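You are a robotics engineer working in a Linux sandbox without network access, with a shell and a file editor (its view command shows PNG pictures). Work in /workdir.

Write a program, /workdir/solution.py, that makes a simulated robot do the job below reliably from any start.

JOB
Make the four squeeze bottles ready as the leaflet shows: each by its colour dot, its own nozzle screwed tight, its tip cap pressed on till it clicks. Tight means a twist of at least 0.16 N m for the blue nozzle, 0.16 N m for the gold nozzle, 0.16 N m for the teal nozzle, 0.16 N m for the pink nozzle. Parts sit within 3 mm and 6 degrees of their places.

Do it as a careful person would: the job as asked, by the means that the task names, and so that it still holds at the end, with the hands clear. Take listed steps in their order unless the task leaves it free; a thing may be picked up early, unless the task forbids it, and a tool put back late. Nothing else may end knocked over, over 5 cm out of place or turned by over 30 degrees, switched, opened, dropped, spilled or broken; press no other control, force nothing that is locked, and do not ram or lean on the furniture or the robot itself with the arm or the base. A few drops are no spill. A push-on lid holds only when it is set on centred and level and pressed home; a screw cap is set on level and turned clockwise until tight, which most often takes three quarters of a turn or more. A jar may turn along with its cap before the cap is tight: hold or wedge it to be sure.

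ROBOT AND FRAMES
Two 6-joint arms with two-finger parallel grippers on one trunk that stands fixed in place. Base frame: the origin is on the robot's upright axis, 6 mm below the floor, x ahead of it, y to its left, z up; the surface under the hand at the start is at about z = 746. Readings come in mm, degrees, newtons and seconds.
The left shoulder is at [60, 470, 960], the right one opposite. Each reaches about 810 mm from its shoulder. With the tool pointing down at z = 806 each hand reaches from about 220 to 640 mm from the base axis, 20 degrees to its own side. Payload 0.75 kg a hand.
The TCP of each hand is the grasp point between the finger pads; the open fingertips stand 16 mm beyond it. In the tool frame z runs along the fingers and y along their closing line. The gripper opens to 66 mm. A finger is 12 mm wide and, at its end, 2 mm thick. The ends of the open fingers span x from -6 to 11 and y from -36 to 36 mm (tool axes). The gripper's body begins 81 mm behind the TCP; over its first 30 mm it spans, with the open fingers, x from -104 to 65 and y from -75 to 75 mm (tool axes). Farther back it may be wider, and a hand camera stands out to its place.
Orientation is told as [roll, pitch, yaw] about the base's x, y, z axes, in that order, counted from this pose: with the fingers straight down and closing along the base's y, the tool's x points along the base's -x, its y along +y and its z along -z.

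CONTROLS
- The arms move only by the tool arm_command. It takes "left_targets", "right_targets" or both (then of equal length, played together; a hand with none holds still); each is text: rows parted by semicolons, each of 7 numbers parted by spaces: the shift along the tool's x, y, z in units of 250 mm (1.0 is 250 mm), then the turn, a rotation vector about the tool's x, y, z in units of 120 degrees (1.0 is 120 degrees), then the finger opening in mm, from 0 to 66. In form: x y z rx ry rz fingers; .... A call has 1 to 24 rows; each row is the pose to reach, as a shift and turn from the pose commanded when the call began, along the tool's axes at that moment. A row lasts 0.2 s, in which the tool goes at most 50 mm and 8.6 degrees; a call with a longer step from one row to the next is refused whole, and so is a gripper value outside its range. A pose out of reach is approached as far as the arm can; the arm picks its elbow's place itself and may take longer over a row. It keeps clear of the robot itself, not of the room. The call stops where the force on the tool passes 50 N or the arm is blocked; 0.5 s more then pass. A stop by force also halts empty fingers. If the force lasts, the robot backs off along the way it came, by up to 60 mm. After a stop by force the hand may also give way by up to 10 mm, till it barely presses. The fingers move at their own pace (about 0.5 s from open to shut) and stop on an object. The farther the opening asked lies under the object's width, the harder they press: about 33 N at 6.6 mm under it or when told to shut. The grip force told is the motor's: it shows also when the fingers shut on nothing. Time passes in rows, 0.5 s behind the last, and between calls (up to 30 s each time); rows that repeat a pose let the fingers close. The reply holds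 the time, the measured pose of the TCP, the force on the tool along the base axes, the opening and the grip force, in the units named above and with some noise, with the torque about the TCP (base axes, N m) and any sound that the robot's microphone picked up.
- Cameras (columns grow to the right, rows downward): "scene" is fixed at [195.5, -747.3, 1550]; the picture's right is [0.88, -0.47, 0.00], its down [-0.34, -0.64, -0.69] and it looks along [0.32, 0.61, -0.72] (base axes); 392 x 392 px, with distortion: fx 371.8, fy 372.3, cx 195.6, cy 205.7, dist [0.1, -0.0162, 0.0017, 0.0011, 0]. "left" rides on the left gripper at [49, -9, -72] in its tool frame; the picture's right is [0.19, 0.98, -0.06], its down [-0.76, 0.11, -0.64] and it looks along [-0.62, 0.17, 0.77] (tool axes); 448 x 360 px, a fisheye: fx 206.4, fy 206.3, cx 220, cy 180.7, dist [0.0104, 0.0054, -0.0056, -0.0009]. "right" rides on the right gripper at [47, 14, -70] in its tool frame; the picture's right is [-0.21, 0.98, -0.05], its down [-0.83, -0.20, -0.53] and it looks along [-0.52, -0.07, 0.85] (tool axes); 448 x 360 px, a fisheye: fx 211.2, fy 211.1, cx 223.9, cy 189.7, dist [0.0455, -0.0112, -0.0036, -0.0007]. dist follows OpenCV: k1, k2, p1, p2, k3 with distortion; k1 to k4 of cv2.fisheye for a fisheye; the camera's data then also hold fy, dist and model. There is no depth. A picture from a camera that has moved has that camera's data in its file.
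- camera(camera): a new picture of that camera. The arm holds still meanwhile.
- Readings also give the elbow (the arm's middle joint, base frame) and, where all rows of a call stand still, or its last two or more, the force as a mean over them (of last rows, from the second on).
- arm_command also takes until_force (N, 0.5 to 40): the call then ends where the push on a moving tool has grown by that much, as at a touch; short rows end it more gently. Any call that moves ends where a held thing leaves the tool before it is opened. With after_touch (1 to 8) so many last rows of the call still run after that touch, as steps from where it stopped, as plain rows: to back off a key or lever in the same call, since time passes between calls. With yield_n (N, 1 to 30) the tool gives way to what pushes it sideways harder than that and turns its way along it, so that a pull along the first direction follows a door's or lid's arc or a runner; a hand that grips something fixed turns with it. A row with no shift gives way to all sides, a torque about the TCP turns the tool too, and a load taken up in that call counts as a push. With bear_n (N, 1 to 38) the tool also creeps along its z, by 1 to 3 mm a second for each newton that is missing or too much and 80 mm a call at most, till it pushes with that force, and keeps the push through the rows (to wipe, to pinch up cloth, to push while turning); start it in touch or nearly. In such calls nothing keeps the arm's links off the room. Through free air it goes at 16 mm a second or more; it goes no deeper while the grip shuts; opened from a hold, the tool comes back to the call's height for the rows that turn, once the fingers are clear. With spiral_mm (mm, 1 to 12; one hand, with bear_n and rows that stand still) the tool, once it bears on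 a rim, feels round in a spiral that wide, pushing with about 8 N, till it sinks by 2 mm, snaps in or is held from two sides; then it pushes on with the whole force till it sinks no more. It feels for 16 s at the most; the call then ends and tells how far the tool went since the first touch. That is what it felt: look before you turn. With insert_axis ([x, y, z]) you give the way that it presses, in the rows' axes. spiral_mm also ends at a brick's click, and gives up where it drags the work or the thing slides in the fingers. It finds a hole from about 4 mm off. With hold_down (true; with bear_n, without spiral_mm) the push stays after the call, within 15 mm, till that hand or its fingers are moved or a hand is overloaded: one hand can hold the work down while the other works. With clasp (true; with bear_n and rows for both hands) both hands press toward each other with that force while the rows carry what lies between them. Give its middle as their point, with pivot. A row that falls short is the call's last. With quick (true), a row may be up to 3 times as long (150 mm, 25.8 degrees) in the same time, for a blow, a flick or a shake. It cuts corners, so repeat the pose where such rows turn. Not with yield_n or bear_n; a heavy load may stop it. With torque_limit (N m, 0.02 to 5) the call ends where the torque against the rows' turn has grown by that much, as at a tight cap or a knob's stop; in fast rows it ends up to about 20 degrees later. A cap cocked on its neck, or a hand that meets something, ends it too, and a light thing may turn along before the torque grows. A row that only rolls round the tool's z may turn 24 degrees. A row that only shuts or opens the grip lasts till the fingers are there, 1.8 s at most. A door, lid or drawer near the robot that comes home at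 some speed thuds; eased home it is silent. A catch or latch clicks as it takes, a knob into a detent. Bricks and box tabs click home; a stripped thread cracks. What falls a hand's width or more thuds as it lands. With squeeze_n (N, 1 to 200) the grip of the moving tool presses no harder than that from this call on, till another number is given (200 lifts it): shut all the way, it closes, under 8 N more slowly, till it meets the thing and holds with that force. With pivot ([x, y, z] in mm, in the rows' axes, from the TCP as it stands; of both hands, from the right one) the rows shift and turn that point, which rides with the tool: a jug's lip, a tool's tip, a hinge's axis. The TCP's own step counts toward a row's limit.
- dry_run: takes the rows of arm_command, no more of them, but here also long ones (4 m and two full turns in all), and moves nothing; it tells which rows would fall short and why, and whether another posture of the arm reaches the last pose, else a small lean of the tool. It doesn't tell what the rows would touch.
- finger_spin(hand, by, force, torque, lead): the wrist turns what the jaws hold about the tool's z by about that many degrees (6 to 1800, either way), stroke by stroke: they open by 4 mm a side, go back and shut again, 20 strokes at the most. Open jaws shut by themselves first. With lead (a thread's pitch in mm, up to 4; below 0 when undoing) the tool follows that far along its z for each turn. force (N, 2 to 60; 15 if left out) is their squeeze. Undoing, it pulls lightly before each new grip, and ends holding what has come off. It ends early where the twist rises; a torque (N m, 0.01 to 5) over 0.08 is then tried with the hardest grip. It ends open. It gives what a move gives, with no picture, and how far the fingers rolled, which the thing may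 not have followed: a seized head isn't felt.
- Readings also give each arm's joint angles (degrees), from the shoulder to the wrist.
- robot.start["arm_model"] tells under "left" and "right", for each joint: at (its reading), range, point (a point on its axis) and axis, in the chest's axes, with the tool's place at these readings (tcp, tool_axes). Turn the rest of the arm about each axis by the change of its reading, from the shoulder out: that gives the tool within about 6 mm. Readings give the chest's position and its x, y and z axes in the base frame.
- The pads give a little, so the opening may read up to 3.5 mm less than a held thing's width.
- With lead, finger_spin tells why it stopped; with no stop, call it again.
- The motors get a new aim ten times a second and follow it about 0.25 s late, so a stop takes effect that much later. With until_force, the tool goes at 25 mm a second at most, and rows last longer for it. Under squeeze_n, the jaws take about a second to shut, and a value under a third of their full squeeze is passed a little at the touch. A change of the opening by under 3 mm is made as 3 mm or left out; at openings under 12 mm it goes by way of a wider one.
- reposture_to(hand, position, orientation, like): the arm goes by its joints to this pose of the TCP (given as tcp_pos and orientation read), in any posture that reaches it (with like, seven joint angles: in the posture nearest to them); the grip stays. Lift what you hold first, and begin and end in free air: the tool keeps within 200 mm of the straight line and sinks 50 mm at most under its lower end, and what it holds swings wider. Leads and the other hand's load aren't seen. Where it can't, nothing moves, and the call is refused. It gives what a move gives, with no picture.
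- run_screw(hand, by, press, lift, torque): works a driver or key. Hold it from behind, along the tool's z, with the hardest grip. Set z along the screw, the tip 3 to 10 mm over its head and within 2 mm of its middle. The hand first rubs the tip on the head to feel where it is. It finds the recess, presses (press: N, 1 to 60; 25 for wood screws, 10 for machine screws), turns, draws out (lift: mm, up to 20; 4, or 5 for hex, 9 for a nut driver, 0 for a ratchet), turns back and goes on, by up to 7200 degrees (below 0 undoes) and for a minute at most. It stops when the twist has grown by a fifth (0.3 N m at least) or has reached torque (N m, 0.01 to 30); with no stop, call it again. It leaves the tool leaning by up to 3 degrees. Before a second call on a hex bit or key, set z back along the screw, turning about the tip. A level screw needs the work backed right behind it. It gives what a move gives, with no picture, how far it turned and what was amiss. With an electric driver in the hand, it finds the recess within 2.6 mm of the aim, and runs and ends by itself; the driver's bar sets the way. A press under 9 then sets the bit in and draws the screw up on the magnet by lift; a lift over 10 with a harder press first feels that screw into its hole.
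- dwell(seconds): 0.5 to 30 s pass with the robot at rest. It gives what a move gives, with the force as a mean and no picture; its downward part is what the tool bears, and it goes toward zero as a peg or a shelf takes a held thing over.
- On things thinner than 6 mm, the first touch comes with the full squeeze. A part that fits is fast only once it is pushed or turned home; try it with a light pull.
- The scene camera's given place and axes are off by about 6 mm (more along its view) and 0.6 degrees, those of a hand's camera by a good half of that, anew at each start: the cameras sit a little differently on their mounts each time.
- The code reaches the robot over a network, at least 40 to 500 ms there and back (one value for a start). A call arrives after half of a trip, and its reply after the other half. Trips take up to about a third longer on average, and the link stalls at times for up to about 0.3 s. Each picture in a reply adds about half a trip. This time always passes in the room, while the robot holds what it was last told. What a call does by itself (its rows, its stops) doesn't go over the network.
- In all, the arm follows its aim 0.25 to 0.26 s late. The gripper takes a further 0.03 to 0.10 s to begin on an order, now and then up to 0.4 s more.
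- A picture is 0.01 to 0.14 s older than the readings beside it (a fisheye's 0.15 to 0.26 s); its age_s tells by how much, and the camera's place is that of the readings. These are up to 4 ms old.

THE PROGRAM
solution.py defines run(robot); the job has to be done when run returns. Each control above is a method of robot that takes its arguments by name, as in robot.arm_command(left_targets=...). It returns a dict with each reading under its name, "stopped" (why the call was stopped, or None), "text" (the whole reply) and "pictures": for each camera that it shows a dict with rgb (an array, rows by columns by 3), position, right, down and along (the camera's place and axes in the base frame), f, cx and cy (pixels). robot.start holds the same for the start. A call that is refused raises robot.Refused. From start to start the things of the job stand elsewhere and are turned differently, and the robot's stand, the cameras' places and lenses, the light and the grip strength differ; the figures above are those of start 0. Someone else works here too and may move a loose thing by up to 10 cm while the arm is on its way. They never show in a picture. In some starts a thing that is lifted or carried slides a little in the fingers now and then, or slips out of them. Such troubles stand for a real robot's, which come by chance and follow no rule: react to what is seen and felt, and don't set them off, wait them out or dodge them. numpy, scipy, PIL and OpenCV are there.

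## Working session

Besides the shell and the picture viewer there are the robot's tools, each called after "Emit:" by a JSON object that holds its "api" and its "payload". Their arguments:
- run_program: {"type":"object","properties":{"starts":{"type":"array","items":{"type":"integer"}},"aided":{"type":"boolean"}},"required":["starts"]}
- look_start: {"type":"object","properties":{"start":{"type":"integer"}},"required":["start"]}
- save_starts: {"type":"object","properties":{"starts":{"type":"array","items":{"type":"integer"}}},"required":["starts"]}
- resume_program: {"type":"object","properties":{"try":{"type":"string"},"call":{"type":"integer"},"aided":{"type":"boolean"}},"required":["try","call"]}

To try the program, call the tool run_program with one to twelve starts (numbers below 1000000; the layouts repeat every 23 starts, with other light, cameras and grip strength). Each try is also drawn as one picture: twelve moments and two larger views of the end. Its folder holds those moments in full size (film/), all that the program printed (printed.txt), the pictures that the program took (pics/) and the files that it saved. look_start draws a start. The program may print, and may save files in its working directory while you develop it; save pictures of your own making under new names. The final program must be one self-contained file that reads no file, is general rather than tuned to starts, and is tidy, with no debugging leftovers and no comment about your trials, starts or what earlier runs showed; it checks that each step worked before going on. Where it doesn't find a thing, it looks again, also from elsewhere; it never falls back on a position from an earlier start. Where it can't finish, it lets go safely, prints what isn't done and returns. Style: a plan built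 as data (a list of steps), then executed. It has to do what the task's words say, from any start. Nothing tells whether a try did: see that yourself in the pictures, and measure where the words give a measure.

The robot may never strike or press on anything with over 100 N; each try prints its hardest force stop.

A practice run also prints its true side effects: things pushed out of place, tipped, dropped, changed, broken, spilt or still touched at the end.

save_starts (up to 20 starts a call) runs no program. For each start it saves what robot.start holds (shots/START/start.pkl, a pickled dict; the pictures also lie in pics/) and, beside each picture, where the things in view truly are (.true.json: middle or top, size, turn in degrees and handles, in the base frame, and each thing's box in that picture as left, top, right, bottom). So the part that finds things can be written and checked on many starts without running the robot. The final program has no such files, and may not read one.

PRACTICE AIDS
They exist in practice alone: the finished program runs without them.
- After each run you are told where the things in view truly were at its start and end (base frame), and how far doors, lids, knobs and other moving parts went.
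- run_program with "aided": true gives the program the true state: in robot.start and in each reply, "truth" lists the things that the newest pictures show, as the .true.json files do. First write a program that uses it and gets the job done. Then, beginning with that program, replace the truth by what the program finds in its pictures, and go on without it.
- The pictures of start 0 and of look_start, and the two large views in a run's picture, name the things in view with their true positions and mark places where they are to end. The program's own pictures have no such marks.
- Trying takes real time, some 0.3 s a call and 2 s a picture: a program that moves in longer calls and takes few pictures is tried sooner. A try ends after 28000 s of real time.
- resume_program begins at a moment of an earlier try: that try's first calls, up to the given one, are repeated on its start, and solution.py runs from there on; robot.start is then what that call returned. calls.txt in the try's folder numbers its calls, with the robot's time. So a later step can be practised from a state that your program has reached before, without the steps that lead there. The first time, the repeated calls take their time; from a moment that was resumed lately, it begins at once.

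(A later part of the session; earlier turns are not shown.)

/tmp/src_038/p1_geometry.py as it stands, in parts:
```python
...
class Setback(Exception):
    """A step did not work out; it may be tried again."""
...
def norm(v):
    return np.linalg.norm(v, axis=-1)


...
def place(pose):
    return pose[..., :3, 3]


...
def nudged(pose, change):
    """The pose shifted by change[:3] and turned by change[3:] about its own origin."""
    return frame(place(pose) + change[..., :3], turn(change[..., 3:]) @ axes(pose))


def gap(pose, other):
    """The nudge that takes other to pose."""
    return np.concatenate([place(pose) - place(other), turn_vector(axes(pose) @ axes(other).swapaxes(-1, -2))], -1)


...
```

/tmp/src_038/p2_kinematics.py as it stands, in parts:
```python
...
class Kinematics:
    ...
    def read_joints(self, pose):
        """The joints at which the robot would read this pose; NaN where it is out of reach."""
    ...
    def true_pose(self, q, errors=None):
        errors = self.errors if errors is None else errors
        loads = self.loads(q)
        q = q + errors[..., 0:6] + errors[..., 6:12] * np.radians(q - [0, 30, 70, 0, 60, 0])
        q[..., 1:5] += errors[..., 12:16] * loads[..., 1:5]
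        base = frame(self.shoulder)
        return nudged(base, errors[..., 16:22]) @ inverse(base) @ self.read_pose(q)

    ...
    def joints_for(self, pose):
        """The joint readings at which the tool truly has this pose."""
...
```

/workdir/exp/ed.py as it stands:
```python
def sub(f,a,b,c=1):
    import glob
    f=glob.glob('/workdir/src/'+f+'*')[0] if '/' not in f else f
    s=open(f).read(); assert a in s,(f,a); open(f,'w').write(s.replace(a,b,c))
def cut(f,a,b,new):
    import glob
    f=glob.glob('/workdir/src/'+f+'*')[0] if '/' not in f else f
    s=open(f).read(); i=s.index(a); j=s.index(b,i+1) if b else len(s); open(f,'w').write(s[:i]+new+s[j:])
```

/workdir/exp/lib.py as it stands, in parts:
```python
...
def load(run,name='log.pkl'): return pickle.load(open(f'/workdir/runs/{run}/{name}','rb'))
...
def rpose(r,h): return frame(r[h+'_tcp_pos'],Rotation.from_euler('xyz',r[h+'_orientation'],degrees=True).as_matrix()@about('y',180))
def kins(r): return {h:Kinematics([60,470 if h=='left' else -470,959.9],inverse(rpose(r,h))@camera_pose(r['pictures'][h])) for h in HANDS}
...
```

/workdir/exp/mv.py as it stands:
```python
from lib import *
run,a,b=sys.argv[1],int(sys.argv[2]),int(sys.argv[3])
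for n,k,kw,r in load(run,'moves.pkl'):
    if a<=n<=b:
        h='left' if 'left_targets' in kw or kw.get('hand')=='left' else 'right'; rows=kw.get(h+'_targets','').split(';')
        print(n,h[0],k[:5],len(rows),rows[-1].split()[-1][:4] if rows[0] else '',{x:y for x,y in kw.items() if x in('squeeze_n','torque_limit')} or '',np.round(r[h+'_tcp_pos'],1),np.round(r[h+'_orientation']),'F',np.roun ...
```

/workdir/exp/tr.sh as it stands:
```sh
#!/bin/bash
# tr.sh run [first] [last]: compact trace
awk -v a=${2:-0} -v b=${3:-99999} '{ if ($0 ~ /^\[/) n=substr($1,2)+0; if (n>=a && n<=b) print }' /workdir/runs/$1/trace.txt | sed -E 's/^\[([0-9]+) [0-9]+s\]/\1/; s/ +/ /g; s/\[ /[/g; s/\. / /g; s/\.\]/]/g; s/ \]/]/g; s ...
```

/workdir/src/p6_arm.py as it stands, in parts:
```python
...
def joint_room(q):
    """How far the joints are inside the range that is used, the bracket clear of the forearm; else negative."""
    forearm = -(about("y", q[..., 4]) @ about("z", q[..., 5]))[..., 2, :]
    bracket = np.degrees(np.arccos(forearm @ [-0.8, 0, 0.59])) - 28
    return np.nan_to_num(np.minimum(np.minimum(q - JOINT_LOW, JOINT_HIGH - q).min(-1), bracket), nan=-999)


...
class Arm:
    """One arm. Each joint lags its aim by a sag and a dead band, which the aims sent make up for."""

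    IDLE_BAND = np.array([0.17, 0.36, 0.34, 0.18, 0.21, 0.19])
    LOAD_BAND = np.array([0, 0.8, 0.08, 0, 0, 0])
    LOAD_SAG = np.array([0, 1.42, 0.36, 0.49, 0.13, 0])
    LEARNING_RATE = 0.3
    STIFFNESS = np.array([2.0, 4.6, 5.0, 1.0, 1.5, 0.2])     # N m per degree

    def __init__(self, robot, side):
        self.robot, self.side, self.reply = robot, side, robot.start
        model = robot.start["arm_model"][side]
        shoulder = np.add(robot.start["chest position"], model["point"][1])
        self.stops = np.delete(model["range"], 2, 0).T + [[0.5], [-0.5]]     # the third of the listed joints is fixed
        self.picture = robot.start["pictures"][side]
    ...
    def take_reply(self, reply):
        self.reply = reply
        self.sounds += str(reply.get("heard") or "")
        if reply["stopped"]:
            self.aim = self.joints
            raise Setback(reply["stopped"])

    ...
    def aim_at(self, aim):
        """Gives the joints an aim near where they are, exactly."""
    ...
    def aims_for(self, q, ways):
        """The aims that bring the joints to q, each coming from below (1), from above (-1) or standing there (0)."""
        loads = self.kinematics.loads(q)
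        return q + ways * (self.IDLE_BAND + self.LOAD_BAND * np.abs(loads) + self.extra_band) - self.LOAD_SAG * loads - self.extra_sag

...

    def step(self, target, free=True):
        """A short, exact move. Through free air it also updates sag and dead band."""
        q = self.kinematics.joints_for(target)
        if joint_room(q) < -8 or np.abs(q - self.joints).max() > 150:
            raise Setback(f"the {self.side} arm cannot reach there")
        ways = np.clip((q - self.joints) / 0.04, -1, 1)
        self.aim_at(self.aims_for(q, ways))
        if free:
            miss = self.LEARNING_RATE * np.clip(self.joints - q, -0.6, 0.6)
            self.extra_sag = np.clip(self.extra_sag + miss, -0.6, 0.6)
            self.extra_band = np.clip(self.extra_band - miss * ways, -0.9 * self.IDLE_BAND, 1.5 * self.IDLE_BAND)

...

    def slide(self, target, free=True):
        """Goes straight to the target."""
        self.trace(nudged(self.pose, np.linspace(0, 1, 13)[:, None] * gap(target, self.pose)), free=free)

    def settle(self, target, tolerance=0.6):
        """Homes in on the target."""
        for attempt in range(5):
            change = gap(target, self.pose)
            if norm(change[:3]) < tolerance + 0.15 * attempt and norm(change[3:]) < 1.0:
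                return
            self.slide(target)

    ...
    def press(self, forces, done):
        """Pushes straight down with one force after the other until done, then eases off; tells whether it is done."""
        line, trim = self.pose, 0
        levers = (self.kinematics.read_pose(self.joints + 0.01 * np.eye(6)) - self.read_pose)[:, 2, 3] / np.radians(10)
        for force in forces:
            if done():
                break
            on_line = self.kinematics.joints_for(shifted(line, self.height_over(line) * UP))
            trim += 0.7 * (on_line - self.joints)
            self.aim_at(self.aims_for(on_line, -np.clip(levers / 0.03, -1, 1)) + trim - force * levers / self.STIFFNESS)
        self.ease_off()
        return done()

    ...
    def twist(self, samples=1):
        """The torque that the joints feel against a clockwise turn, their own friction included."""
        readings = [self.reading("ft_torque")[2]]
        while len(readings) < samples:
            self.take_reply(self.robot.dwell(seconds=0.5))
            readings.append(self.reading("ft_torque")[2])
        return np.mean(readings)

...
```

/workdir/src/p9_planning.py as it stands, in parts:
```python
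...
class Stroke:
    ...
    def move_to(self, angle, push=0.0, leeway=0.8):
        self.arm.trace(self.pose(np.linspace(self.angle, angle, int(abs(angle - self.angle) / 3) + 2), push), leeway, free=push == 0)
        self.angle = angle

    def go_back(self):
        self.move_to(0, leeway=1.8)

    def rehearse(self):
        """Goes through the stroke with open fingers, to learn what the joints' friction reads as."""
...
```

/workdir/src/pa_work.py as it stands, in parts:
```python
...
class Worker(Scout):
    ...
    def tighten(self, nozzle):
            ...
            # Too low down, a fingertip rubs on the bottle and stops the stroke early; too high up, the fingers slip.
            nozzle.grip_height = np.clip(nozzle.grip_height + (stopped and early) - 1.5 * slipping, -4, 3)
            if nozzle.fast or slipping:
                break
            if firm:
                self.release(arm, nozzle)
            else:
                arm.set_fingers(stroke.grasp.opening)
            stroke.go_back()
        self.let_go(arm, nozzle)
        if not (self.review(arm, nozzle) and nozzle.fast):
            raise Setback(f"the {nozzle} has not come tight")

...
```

```bash
cd /workdir/exp && sed -i "s/'w',r\[h+'_grip_width'\]/'M',r[h+'_ft_torque'],'w',r[h+'_grip_width']/" mv.py && python3 mv.py 042_start16 360 382 | cut -c1-120; python3 mv.py 042_start16 478 491| cut -c1-120;  python3 mv.py 042_start16 615 640| cut -c1-120
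```

```text
360 r repos 1   [620.9 -17.7 845.7] [ -3. -50.  63.] F [2. 2. 3.] M [-0.1, 0.14, 0.16] w 41.0 0.2  
361 r repos 1   [619.1 -16.1 846.6] [ -3. -50.  56.] F [16. 10. -4.] M [-0.04, 0.2, 0.1] w 41.0 0.1  
362 r repos 1   [619.5 -15.8 847.1] [ -3. -50.  53.] F [16. 10. -5.] M [-0.1, 0.21, 0.11] w 41.0 0.1  
363 r dwell 1   [619.5 -15.9 847. ] [ -3. -50.  53.] F [15. 10. -4.] M [-0.1, 0.24, 0.12] w 41.0 0.0  
364 r dwell 1   [619.5 -15.9 847. ] [ -3. -50.  53.] F [14.  9. -5.] M [-0.1, 0.22, 0.14] w 41.0 0.1  
365 r repos 1   [619.3 -15.7 847.4] [ -3. -50.  48.] F [16. 11. -4.] M [-0.13, 0.23, 0.06] w 41.0 0.1  
366 r repos 1   [617.9 -14.4 846.9] [ -3. -50.  44.] F [16. 13. -4.] M [-0.16, 0.23, -0.01] w 41.0 0.0  
367 r dwell 1   [617.6 -14.7 846.4] [ -3. -50.  44.] F [ 3.  3. -6.] M [0.09, -0.22, 0.02] w 41.0 0.0  
368 r dwell 1   [617.6 -14.7 846.4] [ -3. -50.  44.] F [ 3.  2. -5.] M [0.1, -0.26, 0.02] w 41.0 0.0  
369 r repos 1   [617.7 -13.5 847.9] [ -2. -50.  38.] F [-12. -12.   2.] M [0.16, -0.16, 0.04] w 41.0 0.1  
370 r repos 1   [617.5 -12.7 848.2] [ -2. -50.  33.] F [-11. -12.   3.] M [0.16, -0.12, 0.09] w 41.0 0.0  
371 r dwell 1   [617.6 -12.7 848.4] [ -2. -50.  33.] F [-10. -11.   2.] M [0.19, -0.07, 0.07] w 41.0 0.1  
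372 r dwell 1   [617.6 -12.7 848.4] [ -2. -50.  33.] F [-12. -13.   2.] M [0.21, -0.09, 0.11] w 41.0 0.1  
373 r repos 1   [616.8 -12.1 847.1] [ -2. -50.  28.] F [-11. -12.   3.] M [0.16, -0.07, 0.11] w 41.0 0.0  
374 r repos 1   [616.7 -11.6 848.2] [ -2. -50.  23.] F [-10. -13.   4.] M [0.16, -0.08, 0.09] w 41.0 0.1  
375 r repos 1   [616.6 -10.5 847.1] [ -2. -51.  16.] F [-11. -14.   3.] M [0.12, -0.05, 0.13] w 41.0 0.1  
376 r repos 1   [616.9 -10.4 847. ] [ -2. -51.  13.] F [-12. -15.   3.] M [0.09, -0.13, 0.15] w 41.0 0.0  
377 r repos 1   [617.  -11.1 848.3] [ -2. -50.  25.] F [13. 14. -6.] M [-0.17, 0.1, -0.13] w 41.0 0.0  
378 r repos 1   [617.3 -12.9 848.5] [ -2. -50.  34.] F [14. 14. -4.] M [-0.19, 0.17, -0.11] w 41.0 0.0  
379 r repos 1   [618.7 -15.3 847.1] [ -3. -51.  43.] F [15. 14. -5.] M [-0.22, 0.18, 0.0] w 41.0 0.1  
380 r repos 1   [619.  -16.1 848. ] [ -3. -50.  51.] F [-12.  -7.   2.] M [0.1, -0.19, -0.08] w 41.0 0.1  
381 r repos 1   [620.4 -17.1 846.7] [ -2. -50.  60.] F [-14.  -9.   2.] M [0.04, -0.2, -0.12] w 41.0 0.0  
382 r repos 1   [620.7 -17.3 845.6] [ -2. -50.  62.] F [-16.  -9.   3.] M [0.05, -0.17, -0.15] w 41.0 0.1  
478 r repos 1   [616.3  -9.4 847.2] [ -2. -50.  13.] F [-11. -14.   3.] M [0.27, -0.09, 0.16] w 27.4 14.9  
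479 r arm_c 2 42.1 {'squeeze_n': 200} [617.4  -9.9 848.2] [ -2. -51.  13.] F [3. 4. 3.] M [-0.15, 0.14, -0.16] w 42.2 0.
480 r repos 1   [617.5 -11.4 848.3] [ -2. -51.  25.] F [13. 14. -4.] M [-0.17, 0.12, -0.09] w 42.2 0.0  
481 r repos 1   [616.5 -13.  847.2] [ -2. -50.  34.] F [13. 14. -4.] M [-0.19, 0.14, -0.08] w 42.2 0.0  
482 r repos 1   [618.7 -14.8 847.6] [ -3. -51.  42.] F [14. 12. -4.] M [-0.18, 0.18, 0.01] w 42.2 0.0  
483 r repos 1   [619.  -15.6 847.4] [ -3. -50.  51.] F [-15.  -9.   3.] M [0.06, -0.2, -0.1] w 42.2 0.0  
484 r repos 1   [620.5 -16.7 847.3] [ -3. -50.  60.] F [-15.  -8.   2.] M [0.03, -0.2, -0.12] w 42.2 0.0  
485 r repos 1   [620.8 -17.9 845.6] [ -2. -50.  63.] F [-15.  -8.   3.] M [0.01, -0.2, -0.12] w 42.2 0.0  
486 r repos 1   [620.7 -18.2 843.8] [ -3. -49.  63.] F [13.  8. -5.] M [-0.05, 0.17, 0.07] w 42.2 0.0  
487 r repos 1   [620.8 -16.6 848.1] [ -3. -50.  64.] F [ 0.  1. -6.] M [0.03, -0.26, -0.13] w 42.2 0.1  
488 r repos 1   [621.7 -17.4 847.5] [ -3. -50.  63.] F [3. 1. 3.] M [-0.06, 0.22, 0.16] w 42.2 0.0  
489 r repos 1   [619.8 -17.8 843. ] [ -2. -50.  63.] F [ 4.  4. -3.] M [0.05, -0.22, -0.15] w 42.2 0.0  
490 r repos 1   [621.  -17.  847.1] [ -3. -50.  63.] F [ 1.  1. -5.] M [-0.07, 0.1, 0.1] w 42.2 0.1  
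491 r arm_c 2 0.00 {'squeeze_n': 17} [621.5 -16.6 850.2] [ -3. -50.  63.] F [ 9.  6. -0.] M [0.01, 0.19, 0.15] w 26.9 15
615 r arm_c 2 0.00 {'squeeze_n': 17} [621.2 -17.8 845.9] [ -2. -50.  63.] F [-13.  -8.   4.] M [0.0, 0.11, 0.01] w 27.4 
616 r repos 1   [620.  -16.4 846.6] [ -3. -50.  55.] F [16.  9. -5.] M [-0.04, 0.32, 0.15] w 27.4 14.5  
617 r repos 1   [619.6 -16.5 846.7] [ -3. -50.  53.] F [17. 10. -5.] M [0.02, 0.28, 0.17] w 27.4 14.8  
618 r repos 1   [619.3 -15.2 847.3] [ -2. -50.  48.] F [15. 10. -4.] M [-0.1, 0.4, 0.18] w 27.4 14.9  
619 r repos 1   [618.5 -14.5 847.4] [ -2. -50.  43.] F [16. 13. -4.] M [-0.03, 0.33, 0.11] w 27.4 14.6  
620 r repos 1   [617.6 -13.7 847.5] [ -2. -50.  38.] F [ -9. -10.   3.] M [0.27, -0.07, 0.25] w 27.4 15.1  
621 r repos 1   [617.3 -12.4 847.4] [ -2. -50.  33.] F [-12. -14.   4.] M [0.25, -0.04, 0.22] w 27.1 15.6  
622 r dwell 1   [617.3 -12.3 847.4] [ -2. -50.  33.] F [-13. -14.   4.] M [0.26, 0.01, 0.23] w 27.1 14.5  
623 r dwell 1   [617.3 -12.3 847.4] [ -2. -50.  33.] F [-14. -13.   4.] M [0.27, -0.06, 0.21] w 27.1 14.8  
624 r dwell 1   [617.3 -12.2 847.4] [ -2. -50.  33.] F [-12. -14.   4.] M [0.25, -0.06, 0.19] w 27.1 14.9  
625 r arm_c 2 42.1 {'squeeze_n': 200} [617.4 -12.3 847.5] [ -2. -50.  33.] F [-8. -9.  2.] M [0.13, -0.06, 0.05] w 42.0 
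626 r repos 1   [618.  -14.6 847.9] [ -3. -51.  41.] F [15. 14. -4.] M [-0.21, 0.19, -0.02] w 42.0 0.0  
627 r repos 1   [618.8 -15.7 847.3] [ -3. -50.  49.] F [-14.  -8.   2.] M [0.12, -0.22, -0.02] w 42.0 0.1  
628 r repos 1   [620.4 -17.2 846. ] [ -3. -50.  57.] F [-15.  -9.   2.] M [0.05, -0.19, -0.09] w 42.0 0.0  
629 r repos 1   [620.7 -17.4 846.2] [ -3. -50.  63.] F [-15.  -9.   3.] M [-0.02, -0.18, -0.15] w 42.0 0.1  
630 r arm_c 2 0.00 {'squeeze_n': 200} [620.8 -17.2 846.4] [ -3. -50.  63.] F [ 0. -0.  3.] M [-0.07, 0.19, 0.15] w 26.6 
631 r repos 1   [621.3 -17.  846.3] [ -3. -50.  59.] F [18.  9. -4.] M [0.11, 0.37, 0.48] w 26.6 31.1  
632 r dwell 1   [621.2 -17.  846.3] [ -3. -50.  59.] F [17.  9. -4.] M [0.03, 0.39, 0.41] w 26.6 31.1  
633 r dwell 1   [621.2 -17.  846.3] [ -3. -50.  59.] F [18. 10. -4.] M [0.02, 0.3, 0.37] w 26.6 30.8  
634 r dwell 1   [621.2 -17.  846.3] [ -3. -50.  59.] F [17. 10. -4.] M [-0.01, 0.34, 0.33] w 26.6 30.6  
635 r arm_c 2 31.6 {'squeeze_n': 200} [620.6 -16.3 845.2] [ -3. -50.  59.] F [15.  9. -4.] M [-0.14, 0.18, 0.15] w 31.7 
636 r arm_c 2 41.6 {'squeeze_n': 200} [620.  -16.8 843.7] [ -3. -50.  59.] F [17. 11. -5.] M [-0.1, 0.19, 0.14] w 41.8 0
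638 r repos 1   [620.6 -16.5 889.6] [ -3. -50.  59.] F [ 0. -0. -6.] M [0.11, -0.09, -0.08] w 41.8 0.0  
639 r repos 1   [621.1 -16.2 891.4] [ -3. -50.  59.] F [ 9.  5. -0.] M [-0.17, 0.21, 0.13] w 41.8 0.1  
640 r arm_c 8 41.6  [606.1 -49.9 905.5] [ -3. -50.  63.] F [-0. -1.  3.] M [-0.02, 0.17, 0.13] w 41.8 0.0  
```

```bash
cd /workdir/exp && cat > jj.py <<'EOF'
from lib import *
run,a,b=sys.argv[1],int(sys.argv[2]),int(sys.argv[3]); K=kins(load(run)[0][1]) if 'pictures' in load(run)[0][1] else None; last=None; t=0; aim=0
for n,k,kw,r in load(run,'moves.pkl'):
    if k!='dwell': h='left' if 'left_targets' in kw or kw.get('hand')=='left' else 'right'
    q=K[h].read_joints(rpose(r,h))
    if k=='reposture_to': aim=K[h].read_joints(rpose({h+'_tcp_pos':kw['position'],h+'_orientation':kw['orientation']},h))
    if a<=n<=b: print(n,k[:3],'%.1f'%(r['t']-t),'dq',q-last,'lag',aim-q)
    last=q; t=r['t']
EOF
python3 jj.py 042_start16 482 492;python3 jj.py 042_start16 364 372; python3 jj.py 042_start16 593 597
```

```text
482 rep 1.3 dq [ -2.51  -0.63   1.41  21.58  -3.24 -27.27] lag [-0.19 -3.28  0.03  0.55 -0.32 -0.56]
483 rep 1.2 dq [ -2.34   0.63  -1.43  21.66   3.07 -27.29] lag [-0.3  -0.3  -1.09  0.94  0.48 -0.9 ]
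484 rep 1.1 dq [ -2.45   2.24  -4.63  13.22   7.52 -18.52] lag [-0.26 -0.4  -0.73  0.94  0.14 -0.87]
485 rep 0.9 dq [-0.86  1.14 -2.    2.91  3.02 -4.44] lag [-0.14 -0.5  -0.7   0.57 -0.07 -0.64]
486 rep 0.8 dq [ 0.19 -0.04  0.23 -1.18 -0.45  0.9 ] lag [ 0.1  -3.4   0.03  0.85 -0.32 -0.59]
487 rep 0.9 dq [-0.1  -0.18 -0.07  1.54  0.09 -1.68] lag [-0.16 -3.27 -0.76  0.02  0.09  0.23]
488 rep 0.9 dq [-0.02  0.12 -0.23 -0.64  0.04  0.74] lag [ 0.13 -0.47 -0.18  0.29  0.   -0.01]
489 rep 0.8 dq [ 0.05  0.15  0.31 -0.09  0.11  0.32] lag [ 0.15 -2.94  0.03  0.36 -0.36 -0.22]
490 rep 0.9 dq [-0.02 -0.23 -0.01  0.5  -0.31 -0.77] lag [-0.02 -3.34 -0.76 -0.07 -0.24  0.3 ]
491 arm 1.6 dq [ 0.03 -0.17 -0.21 -0.38  0.13  0.4 ] lag [-0.05 -3.16 -0.55  0.3  -0.36 -0.11]
492 rep 0.9 dq [ 1.25 -1.84  3.88 -4.27 -5.31  7.35] lag [ 0.3  -3.05  0.06 -0.9  -0.44  1.25]
364 dwe 1.1 dq [0. 0. 0. 0. 0. 0.] lag [ 0.18 -3.18 -0.16 -0.65 -0.22  0.81]
365 rep 1.1 dq [  1.4   -0.66   1.18 -11.65  -2.52  14.78] lag [ 0.16 -3.21 -0.04  0.14 -0.33 -0.  ]
366 rep 1.0 dq [  1.36  -0.29   0.8  -12.08  -1.43  15.1 ] lag [ 0.18 -3.18 -0.3  -0.5  -0.02  0.8 ]
367 dwe 1.1 dq [ 0.01  0.   -0.01 -0.13  0.2   0.05] lag [ 0.17 -3.18 -0.29 -0.37 -0.22  0.75]
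368 dwe 1.1 dq [0. 0. 0. 0. 0. 0.] lag [ 0.17 -3.18 -0.29 -0.37 -0.22  0.75]
369 rep 1.1 dq [  1.38   0.19  -0.65 -13.36   0.88  16.84] lag [ 0.2  -0.48 -0.77 -0.73  0.05  0.92]
370 rep 1.1 dq [  1.45   0.65  -1.36 -11.96   2.59  15.36] lag [ 0.15 -0.56 -0.5  -0.41 -0.25  0.34]
371 dwe 1.1 dq [ 0.04  0.02 -0.09 -0.28  0.12  0.2 ] lag [ 0.12 -0.59 -0.41 -0.13 -0.37  0.14]
372 dwe 1.1 dq [0. 0. 0. 0. 0. 0.] lag [ 0.12 -0.59 -0.41 -0.13 -0.37  0.14]
593 rep 1.1 dq [ -2.2    2.05  -4.07  12.11   6.54 -17.26] lag [-0.31 -0.33 -0.96  1.04  0.44 -0.96]
594 rep 0.9 dq [-0.87  1.24 -2.33  2.94  3.24 -4.75] lag [-0.27 -0.42 -0.9   0.95  0.4  -0.69]
595 rep 0.9 dq [-0.02 -0.02 -0.03  0.7   0.22 -0.64] lag [-0.07 -3.3  -0.6   0.32  0.25 -0.1 ]
596 rep 0.8 dq [ 0.01  0.02 -0.03 -0.5  -0.17  0.42] lag [ 0.03 -2.73 -0.25  0.08 -0.25  0.12]
597 arm 1.8 dq [-0.02 -0.02  0.12  0.06 -0.25  0.04] lag [ 0.04 -2.71 -0.37  0.01 -0.    0.08]
```

```bash
cd /workdir && cat > /tmp/e.py <<'EOF'
exec(open('/workdir/exp/ed.py').read())
sub('p6','LEARNING_RATE = 0.3','LEARNING_RATE = np.array([0.15, 0.2, 0.1, 0.06, 0.06, 0.06])')
cut('p6','    def step(self','    def slide','''    def rest(self):
        self.take_reply(self.robot.dwell(seconds=0.5))

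    def step(self, q):
        """A short, exact move; gives the way that each joint goes."""
        ways = np.clip((q - self.joints) / 0.04, -1, 1)
        self.aim_at(self.aims_for(q, ways))
        return ways

    def trace(self, poses, leeway=0.7):
        """Follows closely spaced poses in steps, each as long as keeps the tool within the leeway of them."""
        path = self.kinematics.joints_for(poses)
        if joint_room(path).min() < -8 or np.abs(np.diff(np.vstack([self.joints, path]), axis=0)).max() > 40:
            raise Setback(f"the {self.side} arm cannot reach there")
        start = 0
        for end in range(2, len(poses)):
            straight = self.kinematics.true_pose(np.linspace(path[start], path[end], end - start + 1))
            if norm(place(straight) - place(poses[start:end + 1])).max() > leeway:
                start = end - 1
                self.step(path[start])
        return self.step(path[-1])

''')
cut('p6','    def slide','    def settle','''    def slide(self, target, free=True):
        """Goes straight to the target and comes to rest. Through free air this also updates sag and dead band."""
        ways = self.trace(nudged(self.pose, np.linspace(0, 1, 13)[:, None] * gap(target, self.pose)))
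        self.rest()
        if free:
            miss = self.LEARNING_RATE * np.clip(self.joints - self.kinematics.joints_for(target), -0.6, 0.6)
            self.extra_sag = np.clip(self.extra_sag + miss, -0.6, 0.6)
            self.extra_band = np.clip(self.extra_band - miss * ways, -0.9 * self.IDLE_BAND, 1.5 * self.IDLE_BAND)

''')
sub('p6',"            self.take_reply(self.robot.dwell(seconds=0.5))\n            readings","            self.rest()\n            readings")
sub('p6'," + trim - force * levers / self.STIFFNESS)\n"," + trim - force * levers / self.STIFFNESS)\n            self.rest()\n")
sub('p9',", push), leeway, free=push == 0)",", push), leeway)")
sub('pa',"            stroke.go_back()\n","            stroke.go_back()\n")
sub('p9',"        self.move_to(0, leeway=1.8)\n","        self.move_to(0, leeway=1.8)\n        self.arm.rest()\n")
EOF
python3 /tmp/e.py; cd exp; cat > who.py <<'EOF'
import pickle,sys,glob,numpy as np
# things that jumped while no hand was near
for d in sorted(sum([glob.glob(f'/workdir/runs/{p}*') for p in sys.argv[1:]],[])):
    T={}; o=[]; H={}
    for n,k,kw,r in pickle.load(open(d+'/moves.pkl','rb')):
        for name,x in T.items(): H[name]=min([H.get(name,999)]+[np.linalg.norm(np.subtract(r[h+'_tcp_pos'],x[:3])) for h in('left','right')])
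        for name,x in r['tr'].items():
            if name in T and np.linalg.norm(np.subtract(x[:3],T[name][:3]))>12 and H[name]>(40 if 'holder' not in name and 'board' not in name else 0): o.append('%d %s %dmm %ddeg hand%d'%(n,name.replace('squeeze ',''),np.linalg.norm(np.subtract(x[:3],T[name][:3])),(x[4]-T[name][4]+180)%360-180,H[name]))
            T[name]=x; H[name]=min(np.linalg.norm(np.subtract(r[h+'_tcp_pos'],x[:3])) for h in('left','right'))
    print(d[-11:],'; '.join(o[:4]))
EOF
python3 who.py 038 033
```

```text
Traceback (most recent call last):
  File "/workdir/exp/who.py", line 7, in <module>
    for name,x in r['tr'].items():
                  ~^^^^^^
KeyError: 'tr'
```

```bash
cd /workdir/exp && python3 who.py 038
```

```text
038_start10 417 bottle holder 14mm -9deg hand127; 417 blue bottle 28mm -9deg hand189; 417 gold bottle 19mm -9deg hand130; 424 blue bottle 15mm -5deg hand190
038_start11 
038_start15 
038_start16 776 bottle holder 14mm -26deg hand99; 776 blue bottle 55mm -26deg hand130; 776 gold bottle 27mm -25deg hand79; 776 pink bottle 26mm -25deg hand88
038_start19 153 blue bottle 42mm 0deg hand46; 155 blue bottle 107mm -73deg hand45; 155 pink bottle 80mm -173deg hand112; 156 blue bottle 122mm -160deg hand47
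/038_start2 129 teal bottle 40mm 0deg hand54; 131 teal bottle 138mm -35deg hand54; 132 teal bottle 133mm 109deg hand47; 133 teal bottle 73mm -37deg hand49
038_start20 
038_start21 
/038_start3 371 pink nozzle 50mm -78deg hand78; 373 pink nozzle 40mm 110deg hand56
/038_start6 129 teal bottle 33mm 22deg hand83; 132 teal bottle 99mm -45deg hand89; 322 blue bottle 81mm -20deg hand140
/038_start7 
/038_start9 1415 bottle holder 57mm -3deg hand199; 1415 blue bottle 55mm -2deg hand127; 1415 gold bottle 56mm -1deg hand159; 1415 teal bottle 57mm -2deg hand208
```

```bash
cd /workdir/exp && ./tr.sh 038_start9 1395 1440 | cut -c1-130; python3 mv.py 038_start9 1410 1417 | cut -c1-110; ./tr.sh 038_start6 318 345 | cut -c1-130
```

```text
1396 lower -> 25.7 [1.1 7.9 25.7 2.2 0 0.6]
1403 fit check_grip q0.79/17 [0 0 0]
1403 check_grip -> ('[-1 0 0] l4/4', ([-3.9, 0.1, 13.6]))
1403 fit came_along q0.63/76 [-0.1 0 0]
1403 fit came_along q0.06/94 [-0.1 -0.4 -0.2]
Setback: the pink tip cap does not go in
1403 recover
1405 fit check_grip q0.78/17 [0 0 0]
1405 check_grip -> ('[-1 -1 0] l5/5', ([-3.9, 0 , 13.6]))
1405 find_holder
1421 fit track_holder q0.48/192 [-1.3 -0.7 0.5 -0.1 0.1 -0.1]
1421 fit track_holder q0.51/186 [-1.9 0.3 0.3 0 0 -0.3]
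1421 fit track_holder q0.50/192 [-1.7 0.5 0.5 0 0 -0.2]
1421 fit track_holder q0.50/185 [-2.5 -0.3 0.3 -0.1 0.1 -0.6]
1421 fit track_holder q0.49/188 [-1.9 0.7 0.5 -0.1 0 -0.4]
1421 fit track_holder q0.49/195 [-1.9 1.2 0.6 0 0 -0.3]
1421 fit track_holder q0.51/184 [-1.8 0.6 0.3 -0.1 0 -0.4]
1421 fit track_holder q0.48/194 [-1.7 0.6 0.5 0 0 -0.1]
1421 fit track_holder q0.49/196 [-1.7 0.6 0.5 0 0 -0.1]
1421 fit track_holder q0.48/188 [-1.4 0.8 0.6 -0.1 0.1 -0.1]
1421 fit track_holder q0.49/192 [-1.6 1.1 0.7 0 0.1 -0.1]
1421 fit track_holder q0.50/183 [-1 1.5 0.7 0.1 0 0.4]
1421 fit track_holder q0.49/181 [-1.1 1.5 0.8 0.1 0 0.4]
1421 fit track_holder q0.49/184 [-1.2 1 0.9 0 0 0.2]
1421 fit track_holder q0.50/191 [-1.6 0.4 0.4 0 0 0.2]
1421 fit track_holder q0.50/180 [-1.4 0.5 0.5 0.1 0 0.4]
1421 fit track_holder q0.50/175 [-1.4 0.5 0.8 0 0 0.5]
1421 fit track_holder q0.22/129 [-0.7 4.3 0.4 0 0 -1.1]
1421 fit track_holder q0.50/174 [-3.8 -0.3 0.3 0.1 0 -2.3]
1421 fit track_holder q0.49/187 [-1.3 -0.4 0.6 -0.1 0 -0.4]
1421 fit track_holder q0.50/192 [-1.6 -1.1 0 -0.1 0.1 -0.1]
1421 fit track_holder q0.18/177 [1.5 -1.3 0.3 0 0 0.3]
1421 fit track_holder q0.51/186 [-2 -1.2 -0.1 -0.1 0.1 -0.5]
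1421 fit track_holder q0.48/189 [-0.7 -1 0.2 -0.1 0.1 0.1]
1421 fit track_holder q0.18/176 [2 -0.7 0.4 0 0 0.5]
1421 fit track_holder q0.47/193 [-1 -0.2 0.6 0 0 -0.2]
1421 fit track_holder q0.51/187 [-1.8 -1.1 0 -0.1 0.1 -0.3]
1421 fit track_holder q0.49/195 [-2 -1.1 -0.1 -0.1 0.1 -0.3]
1421 fit track_holder q0.48/188 [-1.3 -0.8 0.5 -0.1 0.1 -0.2]
1421 fit track_holder q0.49/190 [-0.8 -0.4 0.5 0 0 -0.1]
1421 fit track_holder q0.51/191 [-1.7 -1 0 -0.1 0.1 -0.1]
1421 fit track_holder q0.49/188 [-1.5 -1.3 0.3 -0.1 0.1 -0.3]
1421 fit track_holder q0.47/191 [-0.7 -0.4 0.8 -0.1 0.1 0.1]
1421 fit track_holder q0.50/191 [-1.7 -0.5 -0.1 -0.1 0.1 -0.1]
1421 fit track_holder q0.47/191 [-1 0.2 0.5]
1421 fit track_holder q0.50/197 [-1.4 -0.2 0.3 -0.1 0.1 -0.6]
1421 fit track_holder q0.49/197 [-1.6 0 0.5 -0.2 0.1 -0.7]
1421 fit track_holder q0.48/193 [-1 0.2 0.5 0 0 -0.1]
1421 fit track_holder q0.15/341 [-0.7 -1.9 -0.1 0 0 -0.4]
1421 fit track_holder q0.47/197 [-0.8 0.5 0.6 0 0 0.4]
1421 fit track_holder q0.47/191 [-1 0.5 0.3 -0.1 0 -0.5]
1421 fit track_holder q0.14/342 [0.5 -1.3 -0.1 0 0 -0.7]
1421 fit track_holder q0.48/195 [0.1 0.9 0.5 0 0 0.1]
1421 fit track_holder q0.49/188 [-1.4 -1.3 0.3 -0.1 0.1 -0.4]
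1421 fit track_holder q0.49/189 [-1.2 0.2 0.5 0 0 0.6]
1421 fit track_holder q0.48/189 [-1.1 -0.6 0.6 0 0 -0.3]
1421 fit track_holder q0.50/178 [-0.6 0.8 0.7 0.1 0 0.9]
1421 fit track_holder q0.37/250 [1.9 0.7 -0.4 0 0 0.5]
1421 fit track_holder q0.35/245 [0.8 -0.5 -0.2 0.1 -0.1 -0.1]
1421 fit track_holder q0.18/295 [-0.5 -0.1 0.3 0 -0.1 -0.1]
1421 fit track_holder q0.35/253 [1.7 0.3 -0.4 0 0 0.2]
1421 fit track_holder q0.35/252 [1.5 0.4 -0.3 0 0 0.1]
1421 fit track_holder q0.35/249 [1 -1 -0.3 0 0 -0.1]
1421 fit track_holder q0.35/244 [1.2 -0.8 -0.2 0.1 -0.1 -0.1]
1421 fit track_holder q0.22/200 [0 -2.3 0.3 0 0 -1.5]
1421 fit track_holder q0.21/195 [1.2 -1.2 0.1 0 0 -1.5]
1421 fit track_holder q0.34/264 [0.1 0.5 0.3]
1421 fit track_holder q0.34/263 [0 0.4 0.4 0.1 0 -0.1]
1421 fit track_holder q0.15/272 [0.3 1.1 0.5 0 0 0.8]
1421 fit track_holder q0.17/271 [-0.1 0.2 0.8 0 -0.1 0.4]
1421 fit track_holder q0.17/280 [-0.9 -1.3 0 0 0 0.3]
1421 fit track_holder q0.15/281 [-3.5 -1.3 0.1 0 0 0.3]
1421 fit track_holder q0.32/256 [0 0.1 0.1 -0.1 0 -0.6]
1421 fit track_holder q0.31/257 [-0.1 -0.5 0 -0.1 0 -0.8]
1421 fit track_holder q0.32/250 [0.4 0 0.4 0 0 0.6]
1421 fit track_holder q0.33/254 [0.6 0.1 0.1]
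1421 fit track_holder q0.32/256 [0 0 0.1 -0.1 0 -0.8]
1421 fit track_holder q0.32/256 [-0.1 0.1 0.1 -0.1 0 -0.6]
1421 fit track_holder q0.31/256 [0.6 0.1 0.2 0 0 0.2]
1421 fit track_holder q0.31/260 [0.1 0.2 -0.1 0 -0.1 0.1]
1421 fit track_holder q0.31/259 [-0.3 0 -0.1 -0.1 0 -0.7]
1421 fit track_holder q0.34/252 [0.7 0.5 0.3 0 0 0.4]
1421 fit track_holder q0.34/258 [0 0.2 0.1 0 0 -0.4]
1421 fit track_holder q0.31/259 [-0.2 -0.1 0 0 0 -0.5]
1421 fit track_holder q0.33/254 [0.3 0.2 0.1 0.1 0 0.4]
1421 fit track_holder q0.31/256 [-0.5 -0.6 0 0 -0.1 -0.6]
1421 fit track_holder q0.20/177 [0.7 1.8 1 0 0 -2]
1421 fit track_holder q0.31/258 [-0.1 0 0 -0.1 0 -0.8]
1421 fit track_holder q0.35/251 [0.8 0.4 0.5 0 0 0.4]
1421 fit track_holder q0.34/252 [0.7 0.4 0.4 0 0 0.4]
1421 fit track_holder q0.32/254 [0.1 -0.2 0 0 0 -0.4]
Setback: there is no clear way for the left arm
1410 r arm_c 24 0.00  [583.3  13.1 967.2] [  1. -40.  49.] F [-4. -4.  1.] M [0.16, -0.18, 0.01] w 11.7 16.6  
1411 r arm_c 12 0.00  [ 471.6 -252.1  841.9] [  7. -17.  22.] F [ 9.  5. -4.] M [-0.12, 0.22, 0.1] w 11.8 16.5
1412 l arm_c 24 42.9  [585.1 222.9 863.9] [ 43.  25. 155.] F [-16.   2.   1.] M [0.14, -0.2, 0.11] w 42.9 0.0 
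1413 l arm_c 7 42.9  [604.8 246.7 877.9] [ 64.   2. 179.] F [-15.   0.   2.] M [0.14, -0.05, 0.15] w 42.9 0.0 
1415 r arm_c 20 0.00  [ 472.7 -251.6  842.6] [  8. -18.  22.] F [ 9.  6. -4.] M [0.09, -0.23, -0.09] w 11.6 16
1416 l arm_c 17 42.9  [617.5 214.3 911.3] [-0. 38. 88.] F [-14.   3.  -3.] M [-0.09, -0.14, 0.18] w 42.9 0.1  
319 close_on -> w-0.9 [-0.6 0.9 -0.9 0.2 0.2 0.1]
321 fit check_grip q0.66/116 [0 0 -0.6 0.2 0 0]
321 check_grip -> ('[2 1 -1] l1/1', ([11.7, 0 , 26.6]))
321 set_in_place L [486 41 814] t20
325 fit check_grip q0.61/116 [0.3 0.3 -0.3 0.1 -0.4 -0.3]
325 check_grip -> ('[0 1 -1] l0/1', ([11.6, 0.3, 26.9]))
325 fit track_holder q0.78/42 [-0.4 0.6 -0.2 0 0 -0.1]
334 lower -> -0.459 [0 -0.8 -0.5 -0.1 0 -0.1]
335 press -> 1 
338 fit release q0.40/133 [0.8 0.2 1.1 1.1 1.1 2.5]
338 fit release q0.09/130 [0.3 0.2 0.4 -0.3 0.6 1.1]
338 fit release q0.12/130 [1.4 -3.4 1.4 0.6 -0.7 -1.6]
343 fit track_holder q0.91/112 [0.3 -0.2 -0.4 0 0 0.1]
343 fit track_stack q0.68/215 [-0.9 -0.6 0.6 0 0 -0.1]
343 fit review q0.68/214 [0.1 0 0.8 0.1 0 -0.1]
343 review -> 1 ('[0 0 0] l0/0', False, 0, ([-1 , -1.3, 0.8]))
343 mount blue bottle
```

```bash
cd /workdir/exp && python3 - <<'EOF'
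from lib import *
for n,k,kw,r in load('038_start9','moves.pkl'):
    if 1404<=n<=1416:
        h='left' if 'left_targets' in kw or kw.get('hand')=='left' else 'right'
        print(n,h[0],k[:5],len(kw.get(h+'_targets','').split(';')),np.round(r[h+'_tcp_pos']),np.round(r[h+'_joint angles']),r['stopped'],[l for l in r['text'].split('\n') if not l.startswith(('t:','left_','right_','chest'))])
import collections
C=collections.Counter()
for d in glob.glob('/workdir/runs/038*'):
    for n,k,kw,r in load(d.split('/')[-1],'moves.pkl'):
        for l in r['text'].split('\n'):
            if not l.startswith(('t:','left_','right_','chest')): C[d[-2:],''.join(c for c in l[:70] if not c.isdigit())]+=1
for k,v in C.items():
    if 'torque' not in k[1] and 'snap' not in k[1]: print(k,v)
EOF
```

```text
1404 r arm_c 7 [583.  13. 965.] [ 41.  62.   0.  15.   8.  64. -10.] None ["right joints allow a turn about the tool's z of: [0.0, 0.0]"]
1406 r arm_c 24 [583.  13. 965.] [ 41.  62.   0.  15.   8.  64. -10.] None ['right hand out of reach, approached as far as the arm can: row 1 (row 1: the arm is stretched; short by 9.0 mm and 2.0 degrees)', "right joints allow a turn about the tool's z of: [180.0, -160.0]"]
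1407 r arm_c 1 [580.   7. 925.] [ 41.  60.   0.  26.   8.  58. -10.] None ["right joints allow a turn about the tool's z of: [180.0, -160.0]"]
1408 l arm_c 14 [554. 160. 933.] [32. 27.  0. 84.  0. 35. 46.] None ["left joints allow a turn about the tool's z of: [220.0, -130.0]"]
1410 r arm_c 24 [583.  13. 967.] [41. 62.  0. 14.  7. 64. -9.] None ['right hand out of reach, approached as far as the arm can: row 1 (row 1: the arm is stretched; short by 37.0 mm and 3.0 degrees)', "right joints allow a turn about the tool's z of: [180.0, -160.0]"]
1411 r arm_c 12 [ 472. -252.  842.] [ 25.  22.   0. 105.  11.  36.  -7.] None ["right joints allow a turn about the tool's z of: [180.0, -170.0]"]
1412 l arm_c 24 [585. 223. 864.] [ 11.  47.   0.  67.  53.  66. 133.] None ["left joints allow a turn about the tool's z of: [300.0, -40.0]"]
1413 l arm_c 7 [605. 247. 878.] [  4.  53.   0.  63.  68.  75. 156.] None ["left joints allow a turn about the tool's z of: [330.0, -10.0]"]
1415 r arm_c 20 [ 473. -252.  843.] [ 25.  22.   0. 106.  12.  35.  -7.] None ["right joints allow a turn about the tool's z of: [180.0, -170.0]"]
1416 l arm_c 17 [618. 214. 911.] [13. 54.  0. 39. 38. 80. 96.] None ["left joints allow a turn about the tool's z of: [270.0, -80.0]"]
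('15', "right joints allow a turn about the tool's z of: [., -.]") 668
('15', "left joints allow a turn about the tool's z of: [., -.]") 138
('20', "right joints allow a turn about the tool's z of: [., -.]") 389
('20', "left joints allow a turn about the tool's z of: [., -.]") 531
('t6', "right joints allow a turn about the tool's z of: [., -.]") 732
('t6', "left joints allow a turn about the tool's z of: [., -.]") 287
('t6', 'stopped in row  (right hand): the held thing left the tool; the comma') 1
('t7', "right joints allow a turn about the tool's z of: [., -.]") 2
('t7', "left joints allow a turn about the tool's z of: [., -.]") 22
('t7', 'stops so far: , the hardest at  N') 20
('t7', 'stopped in row  (left hand): the force on the tool passed its limit a') 3
('t3', "right joints allow a turn about the tool's z of: [., -.]") 684
('t3', "left joints allow a turn about the tool's z of: [., -.]") 211
('t9', "right joints allow a turn about the tool's z of: [., -.]") 382
('t9', "left joints allow a turn about the tool's z of: [., -.]") 817
('t9', "right joints allow a turn about the tool's z of: [., .]") 1
('t9', 'right hand out of reach, approached as far as the arm can: row  (row ') 6
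('t2', "right joints allow a turn about the tool's z of: [., -.]") 796
('t2', "left joints allow a turn about the tool's z of: [., -.]") 154
('19', "right joints allow a turn about the tool's z of: [., -.]") 32
('19', "left joints allow a turn about the tool's z of: [., -.]") 207
('11', "right joints allow a turn about the tool's z of: [., -.]") 511
('11', "left joints allow a turn about the tool's z of: [., -.]") 426
('16', "right joints allow a turn about the tool's z of: [., -.]") 631
('16', "left joints allow a turn about the tool's z of: [., -.]") 493
('16', 'stopped in row  (left hand): the held thing left the tool; the comman') 1
('10', "right joints allow a turn about the tool's z of: [., -.]") 303
('10', "left joints allow a turn about the tool's z of: [., -.]") 417
('10', 'stops so far: ') 176
('10', 'stopped in row  (right hand): the arm was blocked; the commanded pose') 1
('21', "right joints allow a turn about the tool's z of: [., -.]") 731
('21', "left joints allow a turn about the tool's z of: [., -.]") 128
```

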